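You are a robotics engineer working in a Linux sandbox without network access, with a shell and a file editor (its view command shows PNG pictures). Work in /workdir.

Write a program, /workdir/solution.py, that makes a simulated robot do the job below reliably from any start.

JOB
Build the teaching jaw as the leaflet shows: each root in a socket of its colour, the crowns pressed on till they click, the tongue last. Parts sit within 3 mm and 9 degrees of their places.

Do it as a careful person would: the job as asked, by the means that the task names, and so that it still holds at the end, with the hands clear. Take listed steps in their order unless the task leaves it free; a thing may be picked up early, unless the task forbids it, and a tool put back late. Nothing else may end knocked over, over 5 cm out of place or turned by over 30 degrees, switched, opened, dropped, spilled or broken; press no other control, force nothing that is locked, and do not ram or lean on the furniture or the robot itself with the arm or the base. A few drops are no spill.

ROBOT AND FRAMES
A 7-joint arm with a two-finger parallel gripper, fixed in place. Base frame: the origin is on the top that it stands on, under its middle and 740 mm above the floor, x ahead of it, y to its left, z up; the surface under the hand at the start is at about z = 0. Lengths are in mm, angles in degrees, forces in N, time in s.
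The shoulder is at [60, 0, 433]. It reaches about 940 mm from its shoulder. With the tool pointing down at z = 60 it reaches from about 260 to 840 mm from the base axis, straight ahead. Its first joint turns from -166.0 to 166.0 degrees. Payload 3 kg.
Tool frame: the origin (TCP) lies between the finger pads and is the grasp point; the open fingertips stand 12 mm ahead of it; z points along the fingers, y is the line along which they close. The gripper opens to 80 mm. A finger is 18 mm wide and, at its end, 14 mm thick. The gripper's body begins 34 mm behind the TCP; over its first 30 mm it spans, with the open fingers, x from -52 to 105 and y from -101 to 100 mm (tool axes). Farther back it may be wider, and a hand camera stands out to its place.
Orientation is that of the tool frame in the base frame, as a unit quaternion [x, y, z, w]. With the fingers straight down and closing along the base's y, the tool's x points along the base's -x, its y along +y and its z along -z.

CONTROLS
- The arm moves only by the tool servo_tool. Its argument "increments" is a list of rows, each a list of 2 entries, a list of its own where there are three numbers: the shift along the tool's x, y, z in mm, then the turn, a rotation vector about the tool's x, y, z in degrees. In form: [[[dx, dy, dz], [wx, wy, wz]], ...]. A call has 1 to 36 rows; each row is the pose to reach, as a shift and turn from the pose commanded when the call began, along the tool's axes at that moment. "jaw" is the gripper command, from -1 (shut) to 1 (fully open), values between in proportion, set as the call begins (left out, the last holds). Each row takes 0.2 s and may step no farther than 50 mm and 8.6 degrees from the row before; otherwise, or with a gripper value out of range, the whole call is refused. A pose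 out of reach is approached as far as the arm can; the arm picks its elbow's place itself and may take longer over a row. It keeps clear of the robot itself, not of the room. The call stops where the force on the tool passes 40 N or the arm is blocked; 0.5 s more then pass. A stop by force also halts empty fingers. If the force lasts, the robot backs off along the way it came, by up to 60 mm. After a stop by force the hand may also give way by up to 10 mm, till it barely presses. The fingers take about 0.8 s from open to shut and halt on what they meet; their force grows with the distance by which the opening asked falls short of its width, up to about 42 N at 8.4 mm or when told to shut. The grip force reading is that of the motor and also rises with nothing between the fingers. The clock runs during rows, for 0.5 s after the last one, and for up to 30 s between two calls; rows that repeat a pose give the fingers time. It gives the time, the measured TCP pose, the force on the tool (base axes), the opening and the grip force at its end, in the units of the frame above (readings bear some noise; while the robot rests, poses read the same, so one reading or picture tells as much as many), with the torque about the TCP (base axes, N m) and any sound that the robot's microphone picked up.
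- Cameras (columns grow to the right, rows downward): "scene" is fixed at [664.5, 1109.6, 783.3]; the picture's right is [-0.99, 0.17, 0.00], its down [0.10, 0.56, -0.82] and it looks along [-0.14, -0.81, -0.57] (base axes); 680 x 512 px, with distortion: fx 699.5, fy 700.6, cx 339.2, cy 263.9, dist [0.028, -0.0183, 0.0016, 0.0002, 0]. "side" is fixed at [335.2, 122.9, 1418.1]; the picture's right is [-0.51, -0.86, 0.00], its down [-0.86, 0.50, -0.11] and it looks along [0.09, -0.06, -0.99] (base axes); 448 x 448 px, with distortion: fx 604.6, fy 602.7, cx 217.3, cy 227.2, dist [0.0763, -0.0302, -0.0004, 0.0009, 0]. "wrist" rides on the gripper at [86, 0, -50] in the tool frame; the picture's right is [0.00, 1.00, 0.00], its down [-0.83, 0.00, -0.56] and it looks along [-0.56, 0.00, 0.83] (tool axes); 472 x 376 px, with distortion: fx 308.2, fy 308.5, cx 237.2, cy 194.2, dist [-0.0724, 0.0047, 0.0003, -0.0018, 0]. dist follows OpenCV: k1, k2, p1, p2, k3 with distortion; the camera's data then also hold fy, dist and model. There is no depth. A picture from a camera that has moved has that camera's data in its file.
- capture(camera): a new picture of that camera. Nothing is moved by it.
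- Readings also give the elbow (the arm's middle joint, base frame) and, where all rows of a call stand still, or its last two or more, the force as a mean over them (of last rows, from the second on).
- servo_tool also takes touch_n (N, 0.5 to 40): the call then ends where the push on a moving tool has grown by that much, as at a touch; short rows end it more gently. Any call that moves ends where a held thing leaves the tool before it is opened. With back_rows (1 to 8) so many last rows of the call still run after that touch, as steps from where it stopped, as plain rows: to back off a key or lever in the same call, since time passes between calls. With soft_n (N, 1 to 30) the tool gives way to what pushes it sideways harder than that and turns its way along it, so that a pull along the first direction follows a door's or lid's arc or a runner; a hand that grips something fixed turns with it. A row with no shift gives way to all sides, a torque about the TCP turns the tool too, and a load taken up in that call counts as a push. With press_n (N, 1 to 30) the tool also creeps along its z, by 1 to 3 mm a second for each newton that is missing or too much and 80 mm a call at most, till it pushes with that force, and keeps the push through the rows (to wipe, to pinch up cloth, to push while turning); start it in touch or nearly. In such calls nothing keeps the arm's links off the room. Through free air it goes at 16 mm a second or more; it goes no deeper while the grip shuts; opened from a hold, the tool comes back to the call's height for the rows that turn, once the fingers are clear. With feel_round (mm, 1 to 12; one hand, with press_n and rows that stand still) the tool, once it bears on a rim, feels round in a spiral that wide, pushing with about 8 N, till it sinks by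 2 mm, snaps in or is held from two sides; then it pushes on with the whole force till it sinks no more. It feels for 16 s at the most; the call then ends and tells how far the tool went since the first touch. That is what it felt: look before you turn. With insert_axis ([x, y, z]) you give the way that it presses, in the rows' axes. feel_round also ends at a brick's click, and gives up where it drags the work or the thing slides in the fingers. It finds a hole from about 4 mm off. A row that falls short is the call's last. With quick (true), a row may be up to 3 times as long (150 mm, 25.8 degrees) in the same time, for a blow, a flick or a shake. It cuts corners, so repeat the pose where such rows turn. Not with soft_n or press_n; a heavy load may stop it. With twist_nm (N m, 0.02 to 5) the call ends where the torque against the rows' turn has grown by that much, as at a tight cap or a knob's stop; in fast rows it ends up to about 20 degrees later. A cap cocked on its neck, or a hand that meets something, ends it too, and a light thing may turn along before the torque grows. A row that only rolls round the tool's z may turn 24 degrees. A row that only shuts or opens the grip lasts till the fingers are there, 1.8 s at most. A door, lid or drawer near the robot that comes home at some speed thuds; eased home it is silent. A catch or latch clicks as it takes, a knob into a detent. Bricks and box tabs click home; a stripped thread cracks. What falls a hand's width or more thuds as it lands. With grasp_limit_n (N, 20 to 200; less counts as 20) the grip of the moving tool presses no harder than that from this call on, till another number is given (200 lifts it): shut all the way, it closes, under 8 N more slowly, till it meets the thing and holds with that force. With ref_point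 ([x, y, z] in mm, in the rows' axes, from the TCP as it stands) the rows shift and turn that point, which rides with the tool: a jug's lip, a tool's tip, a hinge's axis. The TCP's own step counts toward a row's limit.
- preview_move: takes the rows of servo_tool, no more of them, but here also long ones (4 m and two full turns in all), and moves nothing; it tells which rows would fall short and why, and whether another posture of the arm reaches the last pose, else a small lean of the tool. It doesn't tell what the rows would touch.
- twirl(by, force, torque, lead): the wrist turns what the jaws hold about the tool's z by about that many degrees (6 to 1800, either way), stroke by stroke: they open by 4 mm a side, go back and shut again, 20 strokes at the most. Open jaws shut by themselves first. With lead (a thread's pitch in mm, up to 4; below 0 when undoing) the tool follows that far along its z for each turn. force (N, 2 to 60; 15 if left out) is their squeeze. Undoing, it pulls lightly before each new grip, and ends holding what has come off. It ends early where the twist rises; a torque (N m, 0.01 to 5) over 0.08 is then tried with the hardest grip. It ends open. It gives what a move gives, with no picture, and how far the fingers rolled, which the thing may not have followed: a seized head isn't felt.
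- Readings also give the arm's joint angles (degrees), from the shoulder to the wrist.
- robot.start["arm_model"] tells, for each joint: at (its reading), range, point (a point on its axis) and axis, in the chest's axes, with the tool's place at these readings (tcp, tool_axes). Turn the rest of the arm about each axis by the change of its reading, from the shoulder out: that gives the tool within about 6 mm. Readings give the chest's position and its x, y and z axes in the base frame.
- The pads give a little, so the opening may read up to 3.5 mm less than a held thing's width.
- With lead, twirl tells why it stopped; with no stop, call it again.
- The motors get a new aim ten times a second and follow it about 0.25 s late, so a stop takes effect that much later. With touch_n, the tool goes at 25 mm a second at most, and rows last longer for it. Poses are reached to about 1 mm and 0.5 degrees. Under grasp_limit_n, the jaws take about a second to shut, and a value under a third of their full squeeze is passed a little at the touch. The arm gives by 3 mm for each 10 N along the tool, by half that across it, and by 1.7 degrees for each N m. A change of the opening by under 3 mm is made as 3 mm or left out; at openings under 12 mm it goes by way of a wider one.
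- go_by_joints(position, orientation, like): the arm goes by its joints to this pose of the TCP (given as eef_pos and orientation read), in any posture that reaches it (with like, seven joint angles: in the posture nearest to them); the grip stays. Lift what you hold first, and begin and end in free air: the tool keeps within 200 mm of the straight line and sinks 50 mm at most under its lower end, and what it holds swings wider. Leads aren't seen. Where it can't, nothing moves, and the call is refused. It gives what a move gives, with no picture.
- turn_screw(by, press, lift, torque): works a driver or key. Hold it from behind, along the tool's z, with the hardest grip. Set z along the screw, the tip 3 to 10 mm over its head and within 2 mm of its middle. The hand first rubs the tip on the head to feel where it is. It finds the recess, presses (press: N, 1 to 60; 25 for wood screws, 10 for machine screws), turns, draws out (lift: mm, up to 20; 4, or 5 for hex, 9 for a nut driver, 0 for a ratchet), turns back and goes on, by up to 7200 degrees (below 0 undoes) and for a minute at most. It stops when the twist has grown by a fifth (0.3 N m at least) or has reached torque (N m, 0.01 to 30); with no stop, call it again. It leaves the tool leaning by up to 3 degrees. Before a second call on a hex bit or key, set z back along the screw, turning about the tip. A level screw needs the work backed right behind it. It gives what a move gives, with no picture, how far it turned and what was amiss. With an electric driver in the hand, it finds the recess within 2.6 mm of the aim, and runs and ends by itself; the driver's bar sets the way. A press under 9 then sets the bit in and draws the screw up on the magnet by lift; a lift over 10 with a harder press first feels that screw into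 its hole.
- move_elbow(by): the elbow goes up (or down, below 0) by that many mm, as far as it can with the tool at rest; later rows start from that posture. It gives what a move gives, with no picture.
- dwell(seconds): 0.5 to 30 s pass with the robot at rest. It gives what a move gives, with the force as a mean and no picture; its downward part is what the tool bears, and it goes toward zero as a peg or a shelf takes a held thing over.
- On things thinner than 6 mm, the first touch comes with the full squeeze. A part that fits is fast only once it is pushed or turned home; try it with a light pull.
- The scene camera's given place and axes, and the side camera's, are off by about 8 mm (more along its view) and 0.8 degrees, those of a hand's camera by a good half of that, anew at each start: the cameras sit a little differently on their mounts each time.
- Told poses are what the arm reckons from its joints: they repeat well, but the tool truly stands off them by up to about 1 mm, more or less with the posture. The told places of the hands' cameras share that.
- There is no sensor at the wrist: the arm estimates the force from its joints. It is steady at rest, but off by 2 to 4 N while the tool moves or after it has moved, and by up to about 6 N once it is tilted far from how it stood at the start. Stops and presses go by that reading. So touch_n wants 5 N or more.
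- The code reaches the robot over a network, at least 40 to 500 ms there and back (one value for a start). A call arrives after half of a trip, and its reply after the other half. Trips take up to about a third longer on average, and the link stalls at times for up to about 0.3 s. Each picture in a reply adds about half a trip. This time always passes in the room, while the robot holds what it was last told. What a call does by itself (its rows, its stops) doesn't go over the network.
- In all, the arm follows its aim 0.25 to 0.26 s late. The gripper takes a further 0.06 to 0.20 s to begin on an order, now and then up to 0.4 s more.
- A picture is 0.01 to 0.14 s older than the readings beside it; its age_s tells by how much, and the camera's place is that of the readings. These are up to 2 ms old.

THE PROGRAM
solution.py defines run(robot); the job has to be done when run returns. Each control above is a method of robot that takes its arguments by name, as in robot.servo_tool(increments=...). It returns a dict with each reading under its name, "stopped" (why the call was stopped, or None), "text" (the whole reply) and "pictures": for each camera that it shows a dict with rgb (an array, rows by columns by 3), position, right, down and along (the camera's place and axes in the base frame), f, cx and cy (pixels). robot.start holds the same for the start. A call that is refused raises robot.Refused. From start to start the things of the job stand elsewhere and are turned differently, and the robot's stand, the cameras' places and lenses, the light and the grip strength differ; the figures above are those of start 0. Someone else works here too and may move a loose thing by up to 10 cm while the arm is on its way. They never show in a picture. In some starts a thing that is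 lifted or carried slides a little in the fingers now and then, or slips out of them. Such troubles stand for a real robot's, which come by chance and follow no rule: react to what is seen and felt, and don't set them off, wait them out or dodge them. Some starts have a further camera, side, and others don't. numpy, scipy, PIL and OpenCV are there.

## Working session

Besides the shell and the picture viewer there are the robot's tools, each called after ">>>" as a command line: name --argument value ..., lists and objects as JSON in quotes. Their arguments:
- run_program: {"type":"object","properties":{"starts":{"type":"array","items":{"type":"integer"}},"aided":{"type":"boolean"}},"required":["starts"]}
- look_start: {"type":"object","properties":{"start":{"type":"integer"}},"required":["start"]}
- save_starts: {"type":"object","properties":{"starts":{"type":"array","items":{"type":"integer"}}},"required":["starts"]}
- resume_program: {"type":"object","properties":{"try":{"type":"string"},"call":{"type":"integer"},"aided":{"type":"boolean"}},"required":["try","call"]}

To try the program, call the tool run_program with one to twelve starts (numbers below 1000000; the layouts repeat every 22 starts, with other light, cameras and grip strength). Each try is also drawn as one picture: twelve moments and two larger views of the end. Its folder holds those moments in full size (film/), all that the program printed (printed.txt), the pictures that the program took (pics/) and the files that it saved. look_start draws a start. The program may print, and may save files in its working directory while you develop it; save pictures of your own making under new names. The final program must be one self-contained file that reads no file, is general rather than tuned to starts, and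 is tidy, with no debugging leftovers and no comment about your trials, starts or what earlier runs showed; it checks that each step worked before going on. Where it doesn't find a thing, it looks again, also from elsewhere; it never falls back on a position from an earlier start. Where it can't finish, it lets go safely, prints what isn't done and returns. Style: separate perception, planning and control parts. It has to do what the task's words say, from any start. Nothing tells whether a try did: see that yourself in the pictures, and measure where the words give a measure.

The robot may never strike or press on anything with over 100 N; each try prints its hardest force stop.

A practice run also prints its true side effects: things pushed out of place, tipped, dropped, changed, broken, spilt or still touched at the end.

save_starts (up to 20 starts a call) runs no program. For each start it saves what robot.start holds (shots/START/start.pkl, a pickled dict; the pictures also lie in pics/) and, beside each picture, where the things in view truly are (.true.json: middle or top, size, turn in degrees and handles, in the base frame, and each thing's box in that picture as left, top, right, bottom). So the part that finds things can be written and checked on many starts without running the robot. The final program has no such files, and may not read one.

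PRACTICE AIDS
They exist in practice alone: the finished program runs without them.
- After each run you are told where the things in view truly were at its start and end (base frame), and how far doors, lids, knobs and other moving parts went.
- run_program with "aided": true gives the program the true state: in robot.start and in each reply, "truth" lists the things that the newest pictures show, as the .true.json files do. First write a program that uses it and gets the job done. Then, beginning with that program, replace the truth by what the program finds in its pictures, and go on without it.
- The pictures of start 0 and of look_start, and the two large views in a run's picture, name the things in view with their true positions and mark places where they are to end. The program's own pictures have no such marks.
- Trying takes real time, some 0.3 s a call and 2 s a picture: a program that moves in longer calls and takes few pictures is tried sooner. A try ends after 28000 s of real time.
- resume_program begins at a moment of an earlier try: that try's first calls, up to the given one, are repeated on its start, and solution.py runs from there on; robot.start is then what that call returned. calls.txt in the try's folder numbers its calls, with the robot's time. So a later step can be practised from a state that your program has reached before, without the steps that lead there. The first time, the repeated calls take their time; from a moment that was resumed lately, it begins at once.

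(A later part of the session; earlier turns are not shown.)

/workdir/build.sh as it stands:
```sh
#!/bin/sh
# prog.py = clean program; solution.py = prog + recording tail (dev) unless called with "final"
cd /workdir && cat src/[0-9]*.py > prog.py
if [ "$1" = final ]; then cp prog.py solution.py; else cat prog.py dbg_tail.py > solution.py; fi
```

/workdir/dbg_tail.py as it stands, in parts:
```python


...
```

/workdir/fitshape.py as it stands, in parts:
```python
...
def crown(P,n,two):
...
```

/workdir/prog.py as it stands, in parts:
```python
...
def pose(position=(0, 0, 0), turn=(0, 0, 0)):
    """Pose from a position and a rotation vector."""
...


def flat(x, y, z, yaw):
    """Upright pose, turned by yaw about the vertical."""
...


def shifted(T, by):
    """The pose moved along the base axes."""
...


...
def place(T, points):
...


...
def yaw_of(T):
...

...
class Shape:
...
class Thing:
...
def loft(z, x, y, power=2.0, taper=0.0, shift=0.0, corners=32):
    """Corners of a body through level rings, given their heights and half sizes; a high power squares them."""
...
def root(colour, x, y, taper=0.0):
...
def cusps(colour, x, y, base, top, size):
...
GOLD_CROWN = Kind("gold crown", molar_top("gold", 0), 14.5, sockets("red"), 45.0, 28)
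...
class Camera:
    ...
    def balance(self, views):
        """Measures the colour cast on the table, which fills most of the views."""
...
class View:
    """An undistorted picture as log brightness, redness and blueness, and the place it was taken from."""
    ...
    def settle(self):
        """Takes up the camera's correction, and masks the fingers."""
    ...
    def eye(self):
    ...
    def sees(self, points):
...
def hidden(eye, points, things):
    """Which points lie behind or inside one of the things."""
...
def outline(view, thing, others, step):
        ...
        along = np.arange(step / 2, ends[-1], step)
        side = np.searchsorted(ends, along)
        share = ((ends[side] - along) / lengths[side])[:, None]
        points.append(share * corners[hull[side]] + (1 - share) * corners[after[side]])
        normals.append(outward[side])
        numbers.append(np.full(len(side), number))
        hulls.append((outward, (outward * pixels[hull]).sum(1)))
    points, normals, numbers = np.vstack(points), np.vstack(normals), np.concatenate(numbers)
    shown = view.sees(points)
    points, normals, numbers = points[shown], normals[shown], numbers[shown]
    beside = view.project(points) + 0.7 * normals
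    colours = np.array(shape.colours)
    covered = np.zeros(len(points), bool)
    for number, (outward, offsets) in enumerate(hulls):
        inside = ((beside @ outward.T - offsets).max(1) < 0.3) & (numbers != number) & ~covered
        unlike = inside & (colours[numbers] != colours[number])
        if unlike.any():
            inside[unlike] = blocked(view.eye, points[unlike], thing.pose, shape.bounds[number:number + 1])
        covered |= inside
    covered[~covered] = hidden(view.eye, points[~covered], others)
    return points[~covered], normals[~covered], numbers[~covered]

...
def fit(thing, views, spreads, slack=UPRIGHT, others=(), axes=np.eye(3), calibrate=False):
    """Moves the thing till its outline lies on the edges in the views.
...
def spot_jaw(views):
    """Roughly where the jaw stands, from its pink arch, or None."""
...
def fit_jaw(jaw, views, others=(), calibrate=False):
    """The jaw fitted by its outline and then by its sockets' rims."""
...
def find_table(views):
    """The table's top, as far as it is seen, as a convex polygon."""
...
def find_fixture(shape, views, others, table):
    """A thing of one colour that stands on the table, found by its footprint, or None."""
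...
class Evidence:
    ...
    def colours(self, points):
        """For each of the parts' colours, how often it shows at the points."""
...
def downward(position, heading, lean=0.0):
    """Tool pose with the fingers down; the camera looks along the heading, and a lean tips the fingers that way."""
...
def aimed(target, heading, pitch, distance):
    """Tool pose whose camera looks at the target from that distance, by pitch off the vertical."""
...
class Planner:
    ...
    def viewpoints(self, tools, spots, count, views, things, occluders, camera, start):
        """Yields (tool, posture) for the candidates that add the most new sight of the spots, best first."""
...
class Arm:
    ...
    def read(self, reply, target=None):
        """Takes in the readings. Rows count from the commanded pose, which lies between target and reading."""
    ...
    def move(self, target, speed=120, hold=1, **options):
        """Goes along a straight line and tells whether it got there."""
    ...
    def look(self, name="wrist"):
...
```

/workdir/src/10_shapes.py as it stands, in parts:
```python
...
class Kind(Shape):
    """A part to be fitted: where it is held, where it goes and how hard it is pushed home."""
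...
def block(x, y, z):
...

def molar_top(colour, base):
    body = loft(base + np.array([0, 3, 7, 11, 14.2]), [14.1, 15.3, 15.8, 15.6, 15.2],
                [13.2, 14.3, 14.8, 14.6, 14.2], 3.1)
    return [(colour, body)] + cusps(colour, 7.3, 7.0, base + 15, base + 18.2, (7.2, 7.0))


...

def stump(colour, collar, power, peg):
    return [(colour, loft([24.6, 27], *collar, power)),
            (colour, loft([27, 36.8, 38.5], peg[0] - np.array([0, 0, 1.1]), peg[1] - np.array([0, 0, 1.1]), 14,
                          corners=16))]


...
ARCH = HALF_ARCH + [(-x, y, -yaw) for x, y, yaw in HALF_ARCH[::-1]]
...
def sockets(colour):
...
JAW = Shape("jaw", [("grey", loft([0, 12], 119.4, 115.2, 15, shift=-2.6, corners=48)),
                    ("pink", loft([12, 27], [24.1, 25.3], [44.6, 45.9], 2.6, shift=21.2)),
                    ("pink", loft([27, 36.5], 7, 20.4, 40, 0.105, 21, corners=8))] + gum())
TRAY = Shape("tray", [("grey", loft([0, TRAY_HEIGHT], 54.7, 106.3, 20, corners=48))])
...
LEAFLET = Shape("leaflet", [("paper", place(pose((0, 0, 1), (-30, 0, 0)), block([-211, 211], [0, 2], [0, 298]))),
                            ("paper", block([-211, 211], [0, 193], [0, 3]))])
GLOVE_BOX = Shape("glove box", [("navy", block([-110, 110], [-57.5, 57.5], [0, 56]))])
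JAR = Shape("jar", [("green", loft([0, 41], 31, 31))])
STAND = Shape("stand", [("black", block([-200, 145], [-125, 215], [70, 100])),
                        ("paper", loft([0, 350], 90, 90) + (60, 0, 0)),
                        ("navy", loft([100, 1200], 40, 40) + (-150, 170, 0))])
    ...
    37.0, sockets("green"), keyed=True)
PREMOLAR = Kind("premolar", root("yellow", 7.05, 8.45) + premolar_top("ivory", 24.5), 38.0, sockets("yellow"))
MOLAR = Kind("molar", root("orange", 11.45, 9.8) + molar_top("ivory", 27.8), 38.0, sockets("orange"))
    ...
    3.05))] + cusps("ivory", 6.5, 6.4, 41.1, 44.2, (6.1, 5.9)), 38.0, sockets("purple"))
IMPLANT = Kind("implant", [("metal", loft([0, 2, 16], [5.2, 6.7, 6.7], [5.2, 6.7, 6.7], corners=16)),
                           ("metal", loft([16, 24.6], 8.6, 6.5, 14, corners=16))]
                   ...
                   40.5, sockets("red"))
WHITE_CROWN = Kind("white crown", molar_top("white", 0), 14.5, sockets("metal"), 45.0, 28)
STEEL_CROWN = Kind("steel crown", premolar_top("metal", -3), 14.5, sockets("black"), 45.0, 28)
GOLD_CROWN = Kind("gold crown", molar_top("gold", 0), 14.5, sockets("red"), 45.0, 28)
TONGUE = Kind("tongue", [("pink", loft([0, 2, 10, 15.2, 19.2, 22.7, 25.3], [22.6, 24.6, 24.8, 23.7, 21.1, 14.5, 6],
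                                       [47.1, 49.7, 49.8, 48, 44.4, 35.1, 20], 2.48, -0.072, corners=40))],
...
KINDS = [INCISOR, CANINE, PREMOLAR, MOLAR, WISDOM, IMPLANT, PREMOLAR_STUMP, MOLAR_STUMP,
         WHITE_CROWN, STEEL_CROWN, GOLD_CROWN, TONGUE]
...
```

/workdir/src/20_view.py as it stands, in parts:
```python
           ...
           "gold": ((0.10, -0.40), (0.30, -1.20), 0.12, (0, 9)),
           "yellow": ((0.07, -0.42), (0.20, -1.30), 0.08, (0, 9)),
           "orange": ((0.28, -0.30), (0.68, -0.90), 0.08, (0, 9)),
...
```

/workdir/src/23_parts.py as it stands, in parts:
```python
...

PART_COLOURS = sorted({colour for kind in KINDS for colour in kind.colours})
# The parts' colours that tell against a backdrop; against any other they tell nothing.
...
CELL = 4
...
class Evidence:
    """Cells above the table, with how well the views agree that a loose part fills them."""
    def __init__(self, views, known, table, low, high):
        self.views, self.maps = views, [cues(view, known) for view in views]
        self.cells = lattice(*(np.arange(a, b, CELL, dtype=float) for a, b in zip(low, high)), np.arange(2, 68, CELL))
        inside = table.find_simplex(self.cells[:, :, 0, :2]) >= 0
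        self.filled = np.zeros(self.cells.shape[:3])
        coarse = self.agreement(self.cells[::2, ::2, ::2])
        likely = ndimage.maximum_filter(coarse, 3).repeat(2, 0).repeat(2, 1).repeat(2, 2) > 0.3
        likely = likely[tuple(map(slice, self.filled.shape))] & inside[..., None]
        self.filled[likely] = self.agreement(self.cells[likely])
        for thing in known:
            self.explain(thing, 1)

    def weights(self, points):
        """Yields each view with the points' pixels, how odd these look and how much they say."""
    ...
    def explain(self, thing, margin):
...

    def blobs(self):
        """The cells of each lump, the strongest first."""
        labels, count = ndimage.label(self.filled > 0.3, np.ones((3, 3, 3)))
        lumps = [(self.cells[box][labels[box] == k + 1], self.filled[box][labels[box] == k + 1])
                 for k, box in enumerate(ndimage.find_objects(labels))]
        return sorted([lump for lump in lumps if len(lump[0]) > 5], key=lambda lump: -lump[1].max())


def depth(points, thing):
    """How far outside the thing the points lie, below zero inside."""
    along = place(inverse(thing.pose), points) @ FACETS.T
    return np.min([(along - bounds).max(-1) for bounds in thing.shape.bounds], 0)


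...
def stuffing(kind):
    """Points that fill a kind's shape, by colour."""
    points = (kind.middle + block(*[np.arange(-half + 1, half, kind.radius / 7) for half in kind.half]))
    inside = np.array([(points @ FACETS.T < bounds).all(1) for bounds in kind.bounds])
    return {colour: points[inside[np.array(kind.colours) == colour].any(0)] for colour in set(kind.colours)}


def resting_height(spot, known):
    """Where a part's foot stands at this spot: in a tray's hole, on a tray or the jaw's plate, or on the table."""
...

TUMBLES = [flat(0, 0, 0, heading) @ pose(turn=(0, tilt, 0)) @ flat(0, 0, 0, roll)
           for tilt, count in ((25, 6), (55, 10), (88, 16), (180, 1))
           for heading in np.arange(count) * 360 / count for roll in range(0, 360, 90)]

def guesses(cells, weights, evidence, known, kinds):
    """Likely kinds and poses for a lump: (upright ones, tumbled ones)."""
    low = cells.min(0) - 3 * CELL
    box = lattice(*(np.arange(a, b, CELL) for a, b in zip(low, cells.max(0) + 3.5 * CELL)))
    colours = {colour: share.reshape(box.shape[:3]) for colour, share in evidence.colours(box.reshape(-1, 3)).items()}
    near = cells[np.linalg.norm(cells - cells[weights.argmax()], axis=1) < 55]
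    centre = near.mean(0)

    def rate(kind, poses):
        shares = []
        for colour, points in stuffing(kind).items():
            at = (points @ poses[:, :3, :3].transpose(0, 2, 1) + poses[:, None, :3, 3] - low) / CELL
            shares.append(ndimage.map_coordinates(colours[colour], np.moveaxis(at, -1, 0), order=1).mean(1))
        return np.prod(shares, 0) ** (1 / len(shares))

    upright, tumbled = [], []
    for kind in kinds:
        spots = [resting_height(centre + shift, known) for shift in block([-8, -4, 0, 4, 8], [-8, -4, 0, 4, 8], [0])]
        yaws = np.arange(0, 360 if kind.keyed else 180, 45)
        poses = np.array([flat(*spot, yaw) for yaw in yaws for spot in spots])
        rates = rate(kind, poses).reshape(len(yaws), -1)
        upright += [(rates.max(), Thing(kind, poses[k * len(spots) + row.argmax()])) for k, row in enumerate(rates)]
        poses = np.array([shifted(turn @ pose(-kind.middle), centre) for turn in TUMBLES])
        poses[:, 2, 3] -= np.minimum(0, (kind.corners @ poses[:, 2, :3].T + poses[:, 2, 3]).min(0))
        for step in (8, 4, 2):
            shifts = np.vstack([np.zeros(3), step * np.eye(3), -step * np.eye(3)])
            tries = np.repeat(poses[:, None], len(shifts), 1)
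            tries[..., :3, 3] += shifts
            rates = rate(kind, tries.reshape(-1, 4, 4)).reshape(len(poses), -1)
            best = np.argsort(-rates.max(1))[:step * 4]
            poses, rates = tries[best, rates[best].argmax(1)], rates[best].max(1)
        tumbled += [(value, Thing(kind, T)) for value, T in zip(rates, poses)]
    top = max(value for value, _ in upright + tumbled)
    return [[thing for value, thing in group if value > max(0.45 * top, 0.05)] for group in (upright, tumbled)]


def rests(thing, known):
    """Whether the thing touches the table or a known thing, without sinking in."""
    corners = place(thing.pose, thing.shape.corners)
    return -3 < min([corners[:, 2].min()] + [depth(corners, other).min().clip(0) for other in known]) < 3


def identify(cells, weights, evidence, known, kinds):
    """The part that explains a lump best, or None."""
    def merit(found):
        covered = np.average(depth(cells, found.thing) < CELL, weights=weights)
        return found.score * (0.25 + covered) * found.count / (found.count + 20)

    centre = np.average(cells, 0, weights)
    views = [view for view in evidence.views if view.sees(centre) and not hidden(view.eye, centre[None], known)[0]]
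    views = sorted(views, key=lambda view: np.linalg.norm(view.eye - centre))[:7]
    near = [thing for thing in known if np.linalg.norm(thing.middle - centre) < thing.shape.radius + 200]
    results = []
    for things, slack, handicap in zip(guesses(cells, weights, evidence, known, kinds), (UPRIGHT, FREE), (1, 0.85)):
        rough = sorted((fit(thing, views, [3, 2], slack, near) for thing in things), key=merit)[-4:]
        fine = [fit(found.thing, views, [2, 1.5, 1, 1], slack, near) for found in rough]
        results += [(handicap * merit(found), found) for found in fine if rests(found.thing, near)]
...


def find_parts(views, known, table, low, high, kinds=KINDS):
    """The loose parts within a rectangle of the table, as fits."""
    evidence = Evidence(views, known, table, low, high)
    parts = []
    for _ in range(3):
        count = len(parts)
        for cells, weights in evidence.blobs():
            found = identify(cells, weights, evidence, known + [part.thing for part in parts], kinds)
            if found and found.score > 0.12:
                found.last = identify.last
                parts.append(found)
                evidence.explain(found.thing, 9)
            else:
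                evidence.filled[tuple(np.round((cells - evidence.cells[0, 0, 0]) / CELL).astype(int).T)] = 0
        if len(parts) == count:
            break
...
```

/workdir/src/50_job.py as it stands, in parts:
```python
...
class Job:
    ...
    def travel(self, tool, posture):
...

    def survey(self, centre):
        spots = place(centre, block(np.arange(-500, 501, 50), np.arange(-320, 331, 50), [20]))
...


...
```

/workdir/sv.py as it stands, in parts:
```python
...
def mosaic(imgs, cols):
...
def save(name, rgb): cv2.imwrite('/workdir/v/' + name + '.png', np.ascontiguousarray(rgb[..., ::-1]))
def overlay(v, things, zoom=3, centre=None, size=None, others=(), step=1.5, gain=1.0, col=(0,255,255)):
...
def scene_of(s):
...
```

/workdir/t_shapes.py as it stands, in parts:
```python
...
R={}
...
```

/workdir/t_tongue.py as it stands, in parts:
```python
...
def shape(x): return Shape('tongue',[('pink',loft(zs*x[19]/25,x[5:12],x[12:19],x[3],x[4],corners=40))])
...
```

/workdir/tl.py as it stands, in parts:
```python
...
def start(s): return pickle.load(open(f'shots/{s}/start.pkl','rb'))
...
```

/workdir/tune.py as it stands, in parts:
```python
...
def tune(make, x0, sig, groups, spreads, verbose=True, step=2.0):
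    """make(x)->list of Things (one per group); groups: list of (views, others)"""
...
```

View /workdir/v/a.png

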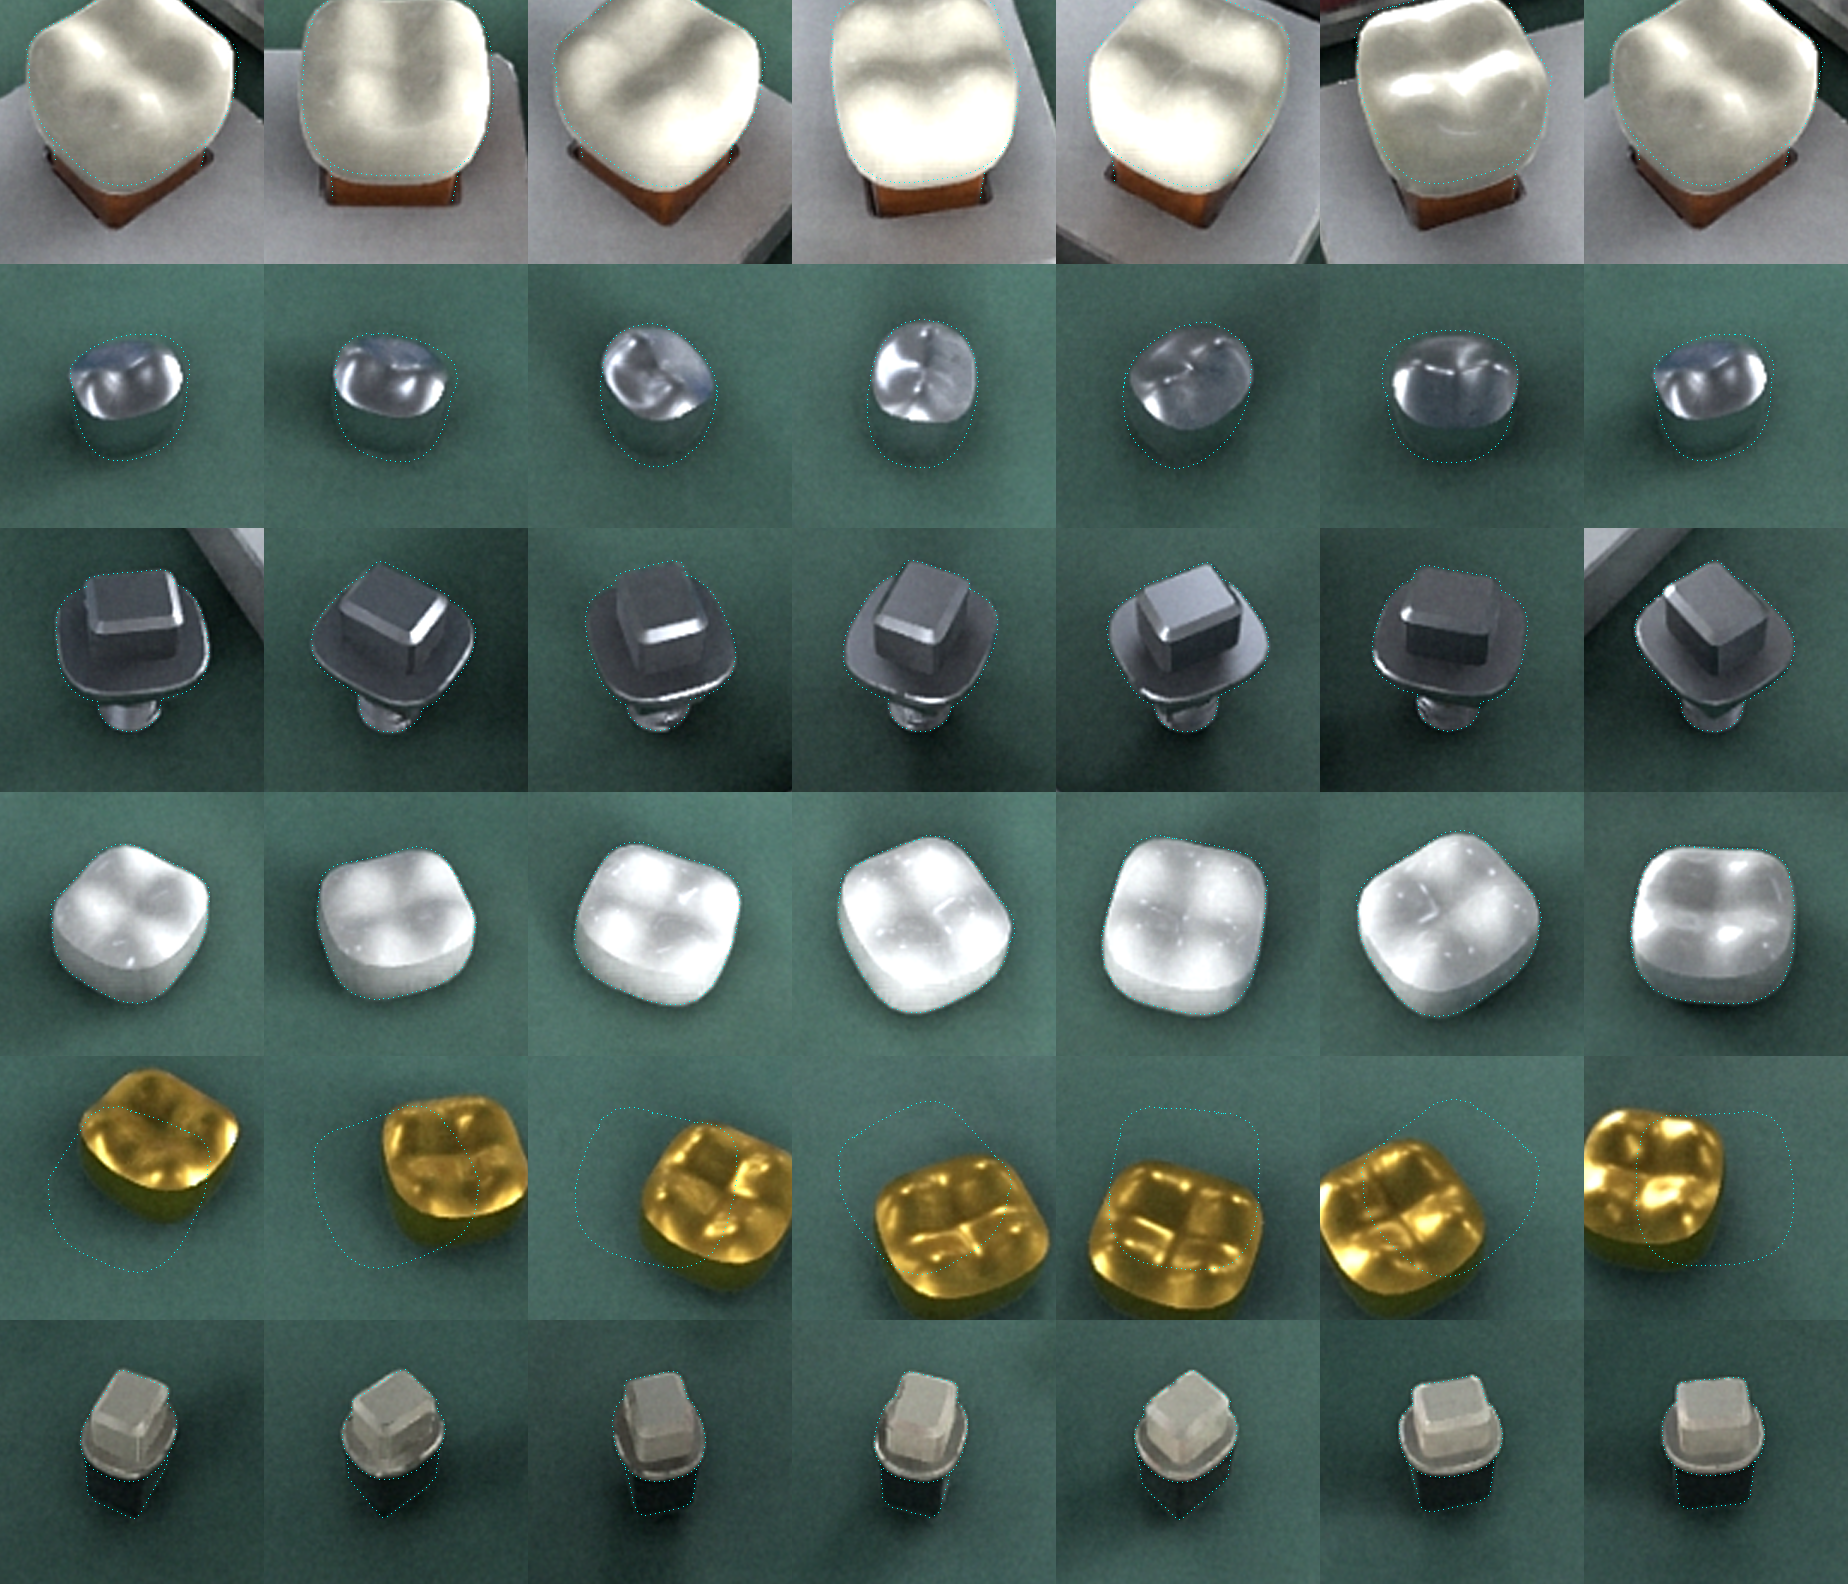

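```bash
cd /workdir && python3 - <<'EOF'
p='/workdir/src/21_fit.py'; s=open(p).read()
s=s.replace('''    shown = view.sees(points)
    points, normals''','''    colours = np.array(shape.colours)
    shown = view.sees(points) & (colours[numbers] != "mirror")
    points, normals''')
s=s.replace('''    colours = np.array(shape.colours)
    covered =''','''    covered =''')
open(p,'w').write(s)
EOF
./build.sh; cat > t_sh2.py <<'EOF'
from t_shapes import *
import prog
t,V=R['molar']
def mol(x): return Shape('m',prog.root('orange',x[3],x[4])+[('ivory',loft([24.6,27.6,30.5,35,39,x[17]],x[5:11],x[11:17],3.1))]+cusps('ivory',7.3,7,x[18],x[19],(7.2,7)))
x0=[*t.pose[:2,3],yaw_of(t.pose),11.45,9.8,13.8,15,15.5,15.8,15.6,15.2,12.9,14,14.5,14.8,14.6,14.2,42.5,43.3,46.5]
x=tune(lambda x:[Thing(mol(x),flat(x[0],x[1],4,x[2]))],x0,[1,1,2]+[.3]*14+[1,1,1],[(V,fx)],[1.5,1,.6,.4,.4]); print(x)
ims=[overlay(v,[Thing(mol(x),flat(x[0],x[1],4,x[2]))],2,t.middle,132,others=fx,step=2,gain=1.1)[::-1,::-1] for v in V[:6]]
t,V=R['steel']
def st(x): return Shape('s',[('mirror',loft([0,3,8,x[3]],np.array([9.2,10,10.4,9.6])-.3,np.array([10.5,11.4,11.9,11.2])-.3,2.43)),('metal',loft([x[3],x[3]+1],[x[4],x[4]-.4],[x[5],x[5]-.4],x[6]))]+cusps('metal',0,x[7],x[3]+1,x[8],(x[9],x[10])))
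x0=[*t.pose[:2,3],yaw_of(t.pose),15.5,9.8,11.3,2.43,6.5,20,7.3,4.8]
x=tune(lambda x:[Thing(st(x),flat(x[0],x[1],0,x[2]))],x0,[1,1,4,2,1,1,.2,1,1,1,1],[(V,fx)],[1.5,1.5,1,1,.6,.4,.4]); print(x)
ims+=[overlay(v,[Thing(st(x),flat(x[0],x[1],0,x[2]))],3.3,t.middle,80,others=fx,step=2,gain=1.3)[::-1,::-1] for v in V[:6]]
V=[v for v in A if v.name=='gold']
rs=[fit(Thing(GOLD_CROWN,flat(x,y,0,w)),V,[5,3,2,1,.6,.5]) for x,y in ((403,418),(403,403),(420,422)) for w in (0,45,90,135)]
print([(r.thing.pose[:2,3].round(1).tolist(),round(yaw_of(r.thing.pose)),round(r.support,2),round(r.paint,2)) for r in rs])
t=max(rs,key=lambda r:r.score).thing
ims+=[overlay(v,[t],2.4,t.middle,110,step=2,gain=1.3)[::-1,::-1] for v in V[:6]]
save('a',mosaic(ims,6))
EOF
OMP_NUM_THREADS=1 python3 t_sh2.py
```

```text
1.5 893 med 0.55 sup 0.617
1 894 med 0.489 sup 0.587
0.6 894 med 0.467 sup 0.508
0.4 897 med 0.463 sup 0.42
0.4 895 med 0.464 sup 0.42
[587.87 138.83  43.37  11.45   9.83  14.05  15.04  15.54  15.81  15.6   15.21  13.15  14.21  14.65  14.86  14.65  14.08  42.35  42.52  46.5 ]
1.5 473 med 0.511 sup 0.587
1.5 462 med 0.474 sup 0.563
1 463 med 0.391 sup 0.575
1 465 med 0.393 sup 0.59
0.6 468 med 0.364 sup 0.54
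0.4 469 med 0.36 sup 0.45
0.4 470 med 0.366 sup 0.45
[760.65 360.92 128.27  14.73   9.93  11.12   2.5    6.76  19.99   7.56   4.87]
[([405.0, 419.4], 14, np.float64(0.11), np.float32(0.18)), ([404.7, 419.6], 32, np.float64(0.11), np.float32(0.18)), ([404.9, 419.7], 107, np.float64(0.11), np.float32(0.19)), ([403.7, 419.7], 127, np.float64(0.11), np.float32(0.18)), ([417.4, 397.3], -1, np.float64(0.34), np.float32(0.65)), ([416.7, 398.9], 42, np.float64(0.17), np.float32(0.46)), ([416.3, 398.1], 71, np.float64(0.21), np.float32(0.5)), ([417.3, 397.5], 172, np.float64(0.27), np.float32(0.54)), ([419.0, 420.5], -1, np.float64(0.11), np.float32(0.25)), ([421.1, 419.2], 69, np.float64(0.12), np.float32(0.27)), ([418.7, 420.7], 91, np.float64(0.11), np.float32(0.25)), ([421.8, 420.0], 152, np.float64(0.11), np.float32(0.23))]
```

View /workdir/v/a.png

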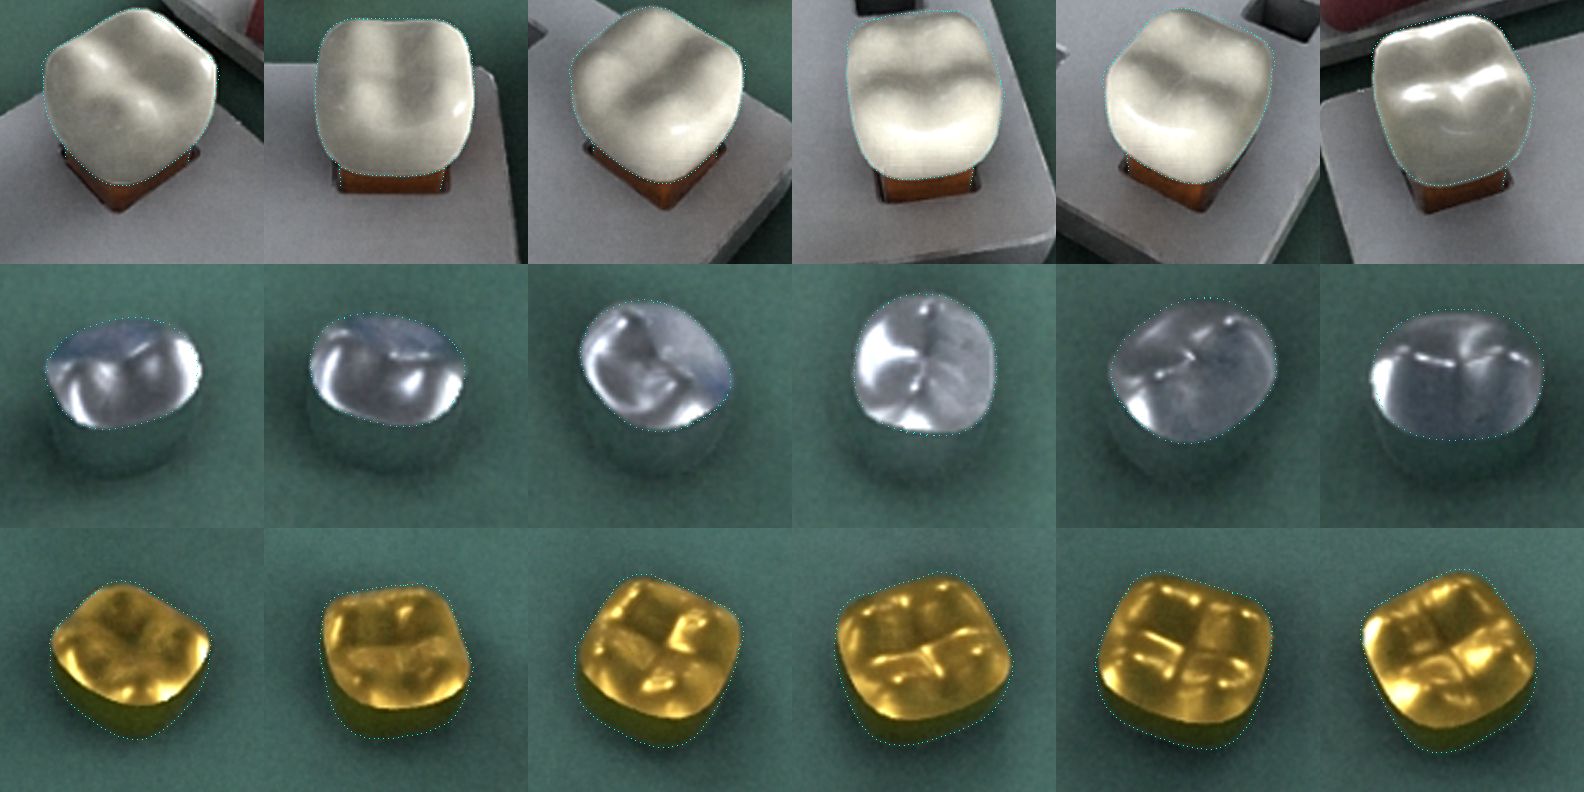

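```bash
cd /workdir && python3 - <<'EOF'
p='/workdir/src/20_view.py'; s=open(p).read()
s=s.replace('''           "yellow": (''','''           "olive": ((-0.15, -0.40), (0.15, -1.00), 0.14, (0, 4.6)),
           "yellow": (''')
open(p,'w').write(s)
EOF
./build.sh; cat > t_sh2.py <<'EOF'
from t_shapes import *
V=[v for v in A if v.name=='gold']
def st(x): return Shape('s',[('olive',loft([0,3,7,x[3]],[x[11],x[11]+1.1,x[11]+1.5,x[4]],[x[12],x[12]+1.1,x[12]+1.5,x[5]],3.1)),('gold',loft([x[3],x[3]+1],[x[4],x[4]-.4],[x[5],x[5]-.4],x[6]))]+cusps('gold',7.3,x[7],x[3]+1,x[8],(x[9],x[10])))
x0=[417.4,397.3,-1,13.5,15,14,3.1,7,18,6.8,6.5,13.8,12.9]
x=tune(lambda x:[Thing(st(x),flat(x[0],x[1],0,x[2]))],x0,[1,1,4,2,1,1,.2,1,1,1,1,1,1],[(V,fx)],[1.5,1.5,1,1,.6,.4,.4]); print(x)
t=Thing(st(x),flat(x[0],x[1],0,x[2]))
ims=[overlay(v,[t],2.4,t.middle,110,step=2,gain=1.3)[::-1,::-1] for v in V[:6]]
print([(round(fit(Thing(st(x),flat(x[0],x[1],0,x[2]+w)),V[:3],[1,.6,.5]).support,2)) for w in (0,90)])
for s in (0,5,11):
    L,V,fx=scene_of(s); d=Thing(Shape('d',[('paper',loft([0,12],150,150))]),flat(0,0,0,0)); c=np.array([100,-100,0])
    ims+=[overlay(v,[d,fx[0]],1,c,264,step=3,gain=1.5,col=(255,0,0)) for v in sorted([v for v in V if v.sees(c)],key=lambda v:np.linalg.norm(v.eye-c))[:4]]
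save('a',mosaic(ims,6))
EOF
OMP_NUM_THREADS=1 python3 t_sh2.py
```

```text
1.5 1511 med 0.394 sup 0.719
1.5 1544 med 0.411 sup 0.719
1 1544 med 0.392 sup 0.687
1 1549 med 0.398 sup 0.687
0.6 1554 med 0.381 sup 0.6
0.4 1557 med 0.375 sup 0.499
0.4 1554 med 0.378 sup 0.497
[417.43 397.28   0.2   13.76  15.23  14.17   2.95   6.79  18.     6.95   6.44  13.59  12.78]
[np.float64(0.56), np.float64(0.25)]
```

View /workdir/v/a.png

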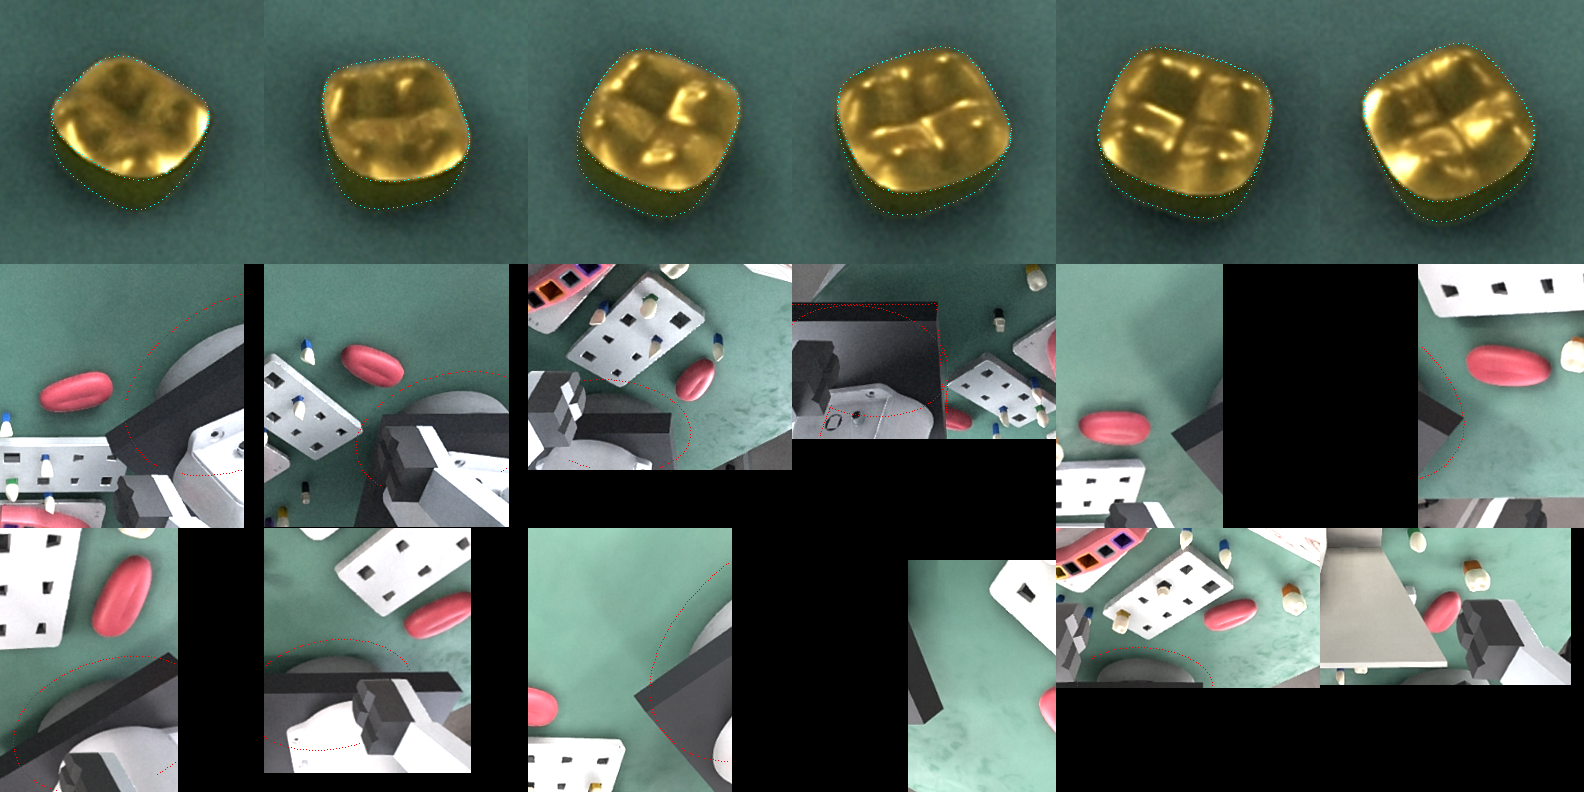

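```bash
cd /workdir && python3 - <<'EOF'
p='/workdir/src/10_shapes.py'; s=open(p).read()
a=s.index('def molar_top'); b=s.index('def stump(')
s=s[:a]+'''def crown(colours, z, x, y, power, hills):
    """A crown's side, and its top with the cusps, which on metal looks unlike the side."""
    side, top = colours
    cap = loft([z[-1], z[-1] + 1], [x[-1], x[-1] - 0.4], [y[-1], y[-1] - 0.4], power)
    return [(side, loft(z, x, y, power)), (top, cap)] + cusps(top, *hills)


'''+s[b:]
a=s.index('PREMOLAR = Kind'); b=s.index('IMPLANT = Kind')
s=s[:a]+'''PREMOLAR = Kind("premolar", root("yellow", 7.05, 8.45) + [("ivory", loft(
    [24.5, 27.5, 31, 36, 41, 44.1], [9.15, 9.96, 10.4, 10.6, 10.4, 9.6], [10.5, 11.4, 11.9, 12.1, 11.9, 11.6], 2.43))]
    + cusps("ivory", 0, 7.2, 44.3, 48, (7.9, 5.4)), 38.0, sockets("yellow"))
MOLAR = Kind("molar", root("orange", 11.45, 9.8) + [("ivory", loft(
    [24.6, 27.6, 30.5, 35, 39, 42.3], [14.05, 15.05, 15.5, 15.8, 15.6, 15.2], [13.15, 14.2, 14.6, 14.85, 14.65, 14.1],
    3.1))] + cusps("ivory", 7.3, 7.0, 42.6, 46.5, (7.2, 7.0)), 38.0, sockets("orange"))
WISDOM = Kind("wisdom tooth", root("purple", 9.55, 8.05) + [("ivory", loft(
    [24.5, 27.5, 30, 34, 38, 40], [12.25, 13.4, 13.8, 13.9, 13.7, 13.4], [11.4, 12.45, 12.9, 13.0, 12.8, 12.45],
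    3.05))] + cusps("ivory", 6.5, 6.4, 41.1, 44.2, (6.1, 5.9)), 38.0, sockets("purple"))
'''+s[b:]
a=s.index('WHITE_CROWN = Kind'); b=s.index('TONGUE = Kind')
s=s[:a]+'''WHITE_CROWN = Kind("white crown", crown(
    ("white", "white"), [0, 3, 7, 11, 13.8], [14.1, 15.3, 15.8, 15.6, 15.25], [13.2, 14.3, 14.8, 14.6, 14.25], 3.1,
    (7.3, 7.0, 15, 18.2, (7.2, 7.0))), 14.5, sockets("metal"), 45.0, 28)
STEEL_CROWN = Kind("steel crown", crown(
    ("mirror", "metal"), [0, 3, 8, 14.7], [9.2, 10.0, 10.4, 9.95], [10.5, 11.4, 11.9, 11.15], 2.5,
    (0, 6.75, 15.7, 20, (7.55, 4.9))), 14.5, sockets("black"), 45.0, 28)
GOLD_CROWN = Kind("gold crown", crown(
    ("olive", "gold"), [0, 3, 7, 13.8], [13.6, 14.7, 15.1, 15.2], [12.8, 13.9, 14.3, 14.2], 3.0,
    (7.3, 6.8, 14.8, 18, (6.95, 6.45))), 14.5, sockets("red"), 45.0, 28)
'''+s[b:]
s=s.replace('''                        ("paper", loft([0, 350], 90, 90) + (60, 0, 0)),''','''                        ("paper", loft([0, 70], 122, 122)), ("paper", loft([100, 350], 90, 90) + (60, 0, 0)),''')
open(p,'w').write(s)

p='/workdir/src/23_parts.py'; s=open(p).read()
s=s.replace('for colour in kind.colours})','for colour in kind.colours} - {"mirror"})')
s=s.replace('''    return {colour: points[inside[np.array(kind.colours) == colour].any(0)] for colour in set(kind.colours)}''','''    return {colour: points[inside[np.array(kind.colours) == colour].any(0)]
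            for colour in set(kind.colours) - {"mirror"}}''')
a=s.index('def rests('); b=s.index('def identify')
s=s[:a]+'''def rests(thing, known):
    """Whether the thing touches the table or a known thing, and sinks into none but a tray or the jaw."""
    corners = place(thing.pose, thing.shape.corners)
    gaps = {other: depth(np.vstack([corners, thing.middle]), other).min() for other in known}
    if any(gap < -4 for other, gap in gaps.items() if other.shape not in (TRAY, JAW)):
        return False
    return corners[:, 2].min() > -4 and min([corners[:, 2].min(), *gaps.values()]) < 4


'''+s[b:]
a=s.index('def find_parts(')
s=s[:a]+'''def find_parts(views, known, table, low, high, kinds=KINDS):
    """The loose parts within a rectangle of the table, as fits."""
    evidence = Evidence(views, known, table, low, high)
    parts = []
    while (lump := evidence.take_lump()) is not None:
        found = identify(*lump, evidence, known + [part.thing for part in parts], kinds)
        if found and found.score > 0.12 and (depth(lump[0], found.thing) < CELL).any():
            found.last = identify.last
            parts.append(found)
            evidence.explain(found.thing, 10)
        else:
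            evidence.clear(lump[0])
    return parts

'''
a=s.index('    def blobs(self)'); b=s.index('def depth(')
s=s[:a]+'''    def clear(self, cells):
        self.filled[tuple(np.round((cells - self.cells[0, 0, 0]) / CELL).astype(int).T)] = 0

    def take_lump(self):
        """The cells and weights of the strongest lump that is left, or None."""
        strength = ndimage.uniform_filter(self.filled * (self.filled > 0.3), 3) * (self.filled > 0.3)
        peak = np.unravel_index(strength.argmax(), strength.shape)
        if strength[peak] < 0.12:
            return None
        box = tuple(slice(max(0, k - 25), k + 26) for k in peak)
        labels, _ = ndimage.label(self.filled[box] > 0.3, np.ones((3, 3, 3)))
        lump = labels == labels[tuple(k - part.start for k, part in zip(peak, box))]
        return self.cells[box][lump], self.filled[box][lump]


'''+s[b:]
s=s.replace('''    near = cells[np.linalg.norm(cells - cells[weights.argmax()], axis=1) < 55]
    centre = near.mean(0)
''','''    centre = np.average(cells, 0, weights)
    for reach in (40, 25):
        nearness = np.exp(-(np.linalg.norm(cells - centre, axis=1) / reach) ** 2)
        centre = np.average(cells, 0, weights * nearness + 1e-9)
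''')
s=s.replace('''    for kind in kinds:
        spots = [resting_height(centre + shift, known) for shift in block([-8, -4, 0, 4, 8], [-8, -4, 0, 4, 8], [0])]
''','''    spots = [resting_height(centre + shift, known) for shift in block(*[np.arange(-12, 13, 4)] * 2, [0])]
    for kind in kinds:
        if min(colours[colour].max() for colour in stuffing(kind)) < 0.1:
            continue
''')
s=s.replace('''        poses = np.array([flat(*spot, yaw) for yaw in yaws for spot in spots])
''','''        poses = np.array([pose(spot) for spot in spots]) @ np.array([flat(0, 0, 0, yaw) for yaw in yaws])[:, None]
        poses = poses.reshape(-1, 4, 4)
''')
s=s.replace('''        poses = np.array([shifted(turn @ pose(-kind.middle), centre) for turn in TUMBLES])
''','''        poses = pose(centre) @ TUMBLES @ pose(-kind.middle)
''')
s=s.replace('''TUMBLES = [flat(0, 0, 0, heading) @ pose(turn=(0, tilt, 0)) @ flat(0, 0, 0, roll)
           for tilt, count in ((25, 6), (55, 10), (88, 16), (180, 1))
           for heading in np.arange(count) * 360 / count for roll in range(0, 360, 90)]''','''TUMBLES = np.array([flat(0, 0, 0, heading) @ pose(turn=(0, tilt, 0)) @ flat(0, 0, 0, roll)
                    for tilt, count in ((25, 6), (55, 10), (88, 16), (180, 1))
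                    for heading in np.arange(count) * 360 / count for roll in range(0, 360, 90)])''')
s=s.replace('top = max(value for value, _ in upright + tumbled)','top = max((value for value, _ in upright + tumbled), default=0)')
s=s.replace('''        self.filled = np.zeros(self.cells.shape[:3])''','''        self.filled = np.zeros(self.cells.shape[:3], np.float32)''')
open(p,'w').write(s)
EOF
./build.sh; OMP_NUM_THREADS=1 python3 t_parts.py 0 5
```

```text
0 44s 30 med [2.82 0.75 0.4 ] minscore 0.22 {'incisor': 3, 'implant': 3, 'steel crown': 10}
  BAD premolar@[769. 141.  21.] tilt1 sup0.56 p0.78 n376 true model premolar d3.8 yawerr1 tilt0
  EXTRA steel crown@[687. 634.  10.] tilt0 sup0.19 p0.86 n29
  EXTRA steel crown@[760. 359.   7.] tilt4 sup0.52 p0.86 n171
  EXTRA steel crown@[945. 366.  10.] tilt0 sup0.15 p0.85 n40
  EXTRA steel crown@[ 192. -548.   14.] tilt171 sup0.46 p0.76 n26
  EXTRA steel crown@[ -31. -310.   10.] tilt0 sup0.25 p0.60 n19
  EXTRA implant@[  -7. -347.   11.] tilt88 sup0.27 p0.65 n29
  EXTRA steel crown@[ -63. -279.   10.] tilt0 sup0.26 p0.68 n17
  EXTRA implant@[ -58. -271.   32.] tilt121 sup0.23 p0.83 n29
  EXTRA steel crown@[ 160. -513.   15.] tilt167 sup0.52 p0.72 n14
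  EXTRA steel crown@[ -97. -217.   17.] tilt23 sup0.65 p0.84 n8
  EXTRA steel crown@[562. 132.  10.] tilt0 sup0.21 p0.67 n69
  EXTRA steel crown@[  39. -381.   10.] tilt0 sup0.30 p0.62 n29
  MISS model incisor [257.0, -112.0, 29.0] tilt0
5 45s 29 med [1.04 1.08 0.34] minscore 0.23 {'white crown': 2, 'steel crown': 8, 'gold crown': 2}
  EXTRA gold crown@[798. 203.   9.] tilt0 sup0.43 p0.72 n645
  EXTRA white crown@[814. 275.   9.] tilt0 sup0.44 p0.72 n397
  EXTRA steel crown@[741. 242.   8.] tilt2 sup0.48 p0.94 n220
  EXTRA steel crown@[965. -12.  10.] tilt0 sup0.14 p0.90 n43
  EXTRA steel crown@[1089.  310.   10.] tilt0 sup0.16 p0.78 n28
  EXTRA white crown@[1075.  144.   65.] tilt22 sup0.18 p0.75 n32
  EXTRA steel crown@[ -72. -208.   10.] tilt0 sup0.21 p0.78 n23
  EXTRA gold crown@[794. 205.  23.] tilt162 sup0.22 p0.60 n512
  EXTRA steel crown@[ 265. -186.   16.] tilt66 sup0.53 p0.23 n20
  EXTRA steel crown@[  -9. -251.   10.] tilt0 sup0.36 p0.75 n8
  EXTRA steel crown@[  11. -234.   13.] tilt55 sup0.52 p0.56 n8
  EXTRA steel crown@[754. 112.  51.] tilt48 sup0.24 p0.51 n190
```

```bash
cd /workdir
python3 - <<'EOF'
p='/workdir/src/50_job.py'; s=open(p).read()
s=s[:s.index('    def survey(')]+'''    def tour(self, tools, spots, count, occluders):
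        stops = list(self.planner.viewpoints(tools, spots, count, [], self.things, occluders,
                                             self.arm.cameras["wrist"], self.arm.joints))
        views = []
        while stops:
            tool, posture = stops.pop(np.argmin([np.abs(q - self.arm.joints).max() for _, q in stops]))
            if self.travel(tool, posture):
                views.append(self.arm.look())
        return views

    def survey(self, centre):
        spots = place(centre, block(np.arange(-500, 501, 50), np.arange(-320, 331, 50), [20]))
        spots = spots[(np.linalg.norm(spots[:, :2], axis=1) < 1000) & ~hidden(np.array([0, 0, 9e3]), spots, self.things[:1])]
        places = place(centre, block(np.arange(-520, 521, 130), np.arange(-390, 391, 130), [305]))
        tools = np.array([downward(at, heading) for at in places for heading in range(0, 360, 45)])
        return self.tour(tools, spots, 20, self.things[:1])


def run(robot):
    job = Job(robot)
    scene = View(job.arm.cameras["scene"], robot.start["pictures"]["scene"])
    scene.camera.balance([scene])
    jaw = spot_jaw([scene])
    job.arm.move(shifted(job.arm.pose, (0, 0, max(0, 310 - job.arm.pose[2, 3]))))
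    views = job.survey(jaw.pose)
    views[0].camera.balance(views)
    jaw = fit_jaw(spot_jaw(views), views, calibrate=True).thing
    for view in views:
        view.settle()
    table = find_table(views)
    known = [job.things[0], jaw]
    for shape in (LEAFLET, TRAY, TRAY, GLOVE_BOX, JAR):
        known.append(find_fixture(shape, views, known, table))
    job.things = known + [Thing(Shape("layer", [(None, block([-300, 1300], [-1000, 1100], [0, 60]))]), np.eye(4))]
    target = place(jaw.pose, (0, -10, 40))
    tools = np.array([aimed(target, heading, pitch, 225) for heading in range(0, 360, 30) for pitch in (12, 34, 50)])
    spots = place(jaw.pose, [(x, y, 45) for x, y, _ in ARCH])
    job.tour(tools, spots, 6, known[:1] + known[2:3])
'''
open(p,'w').write(s)
EOF
./build.sh
```

```text
(no output)
```

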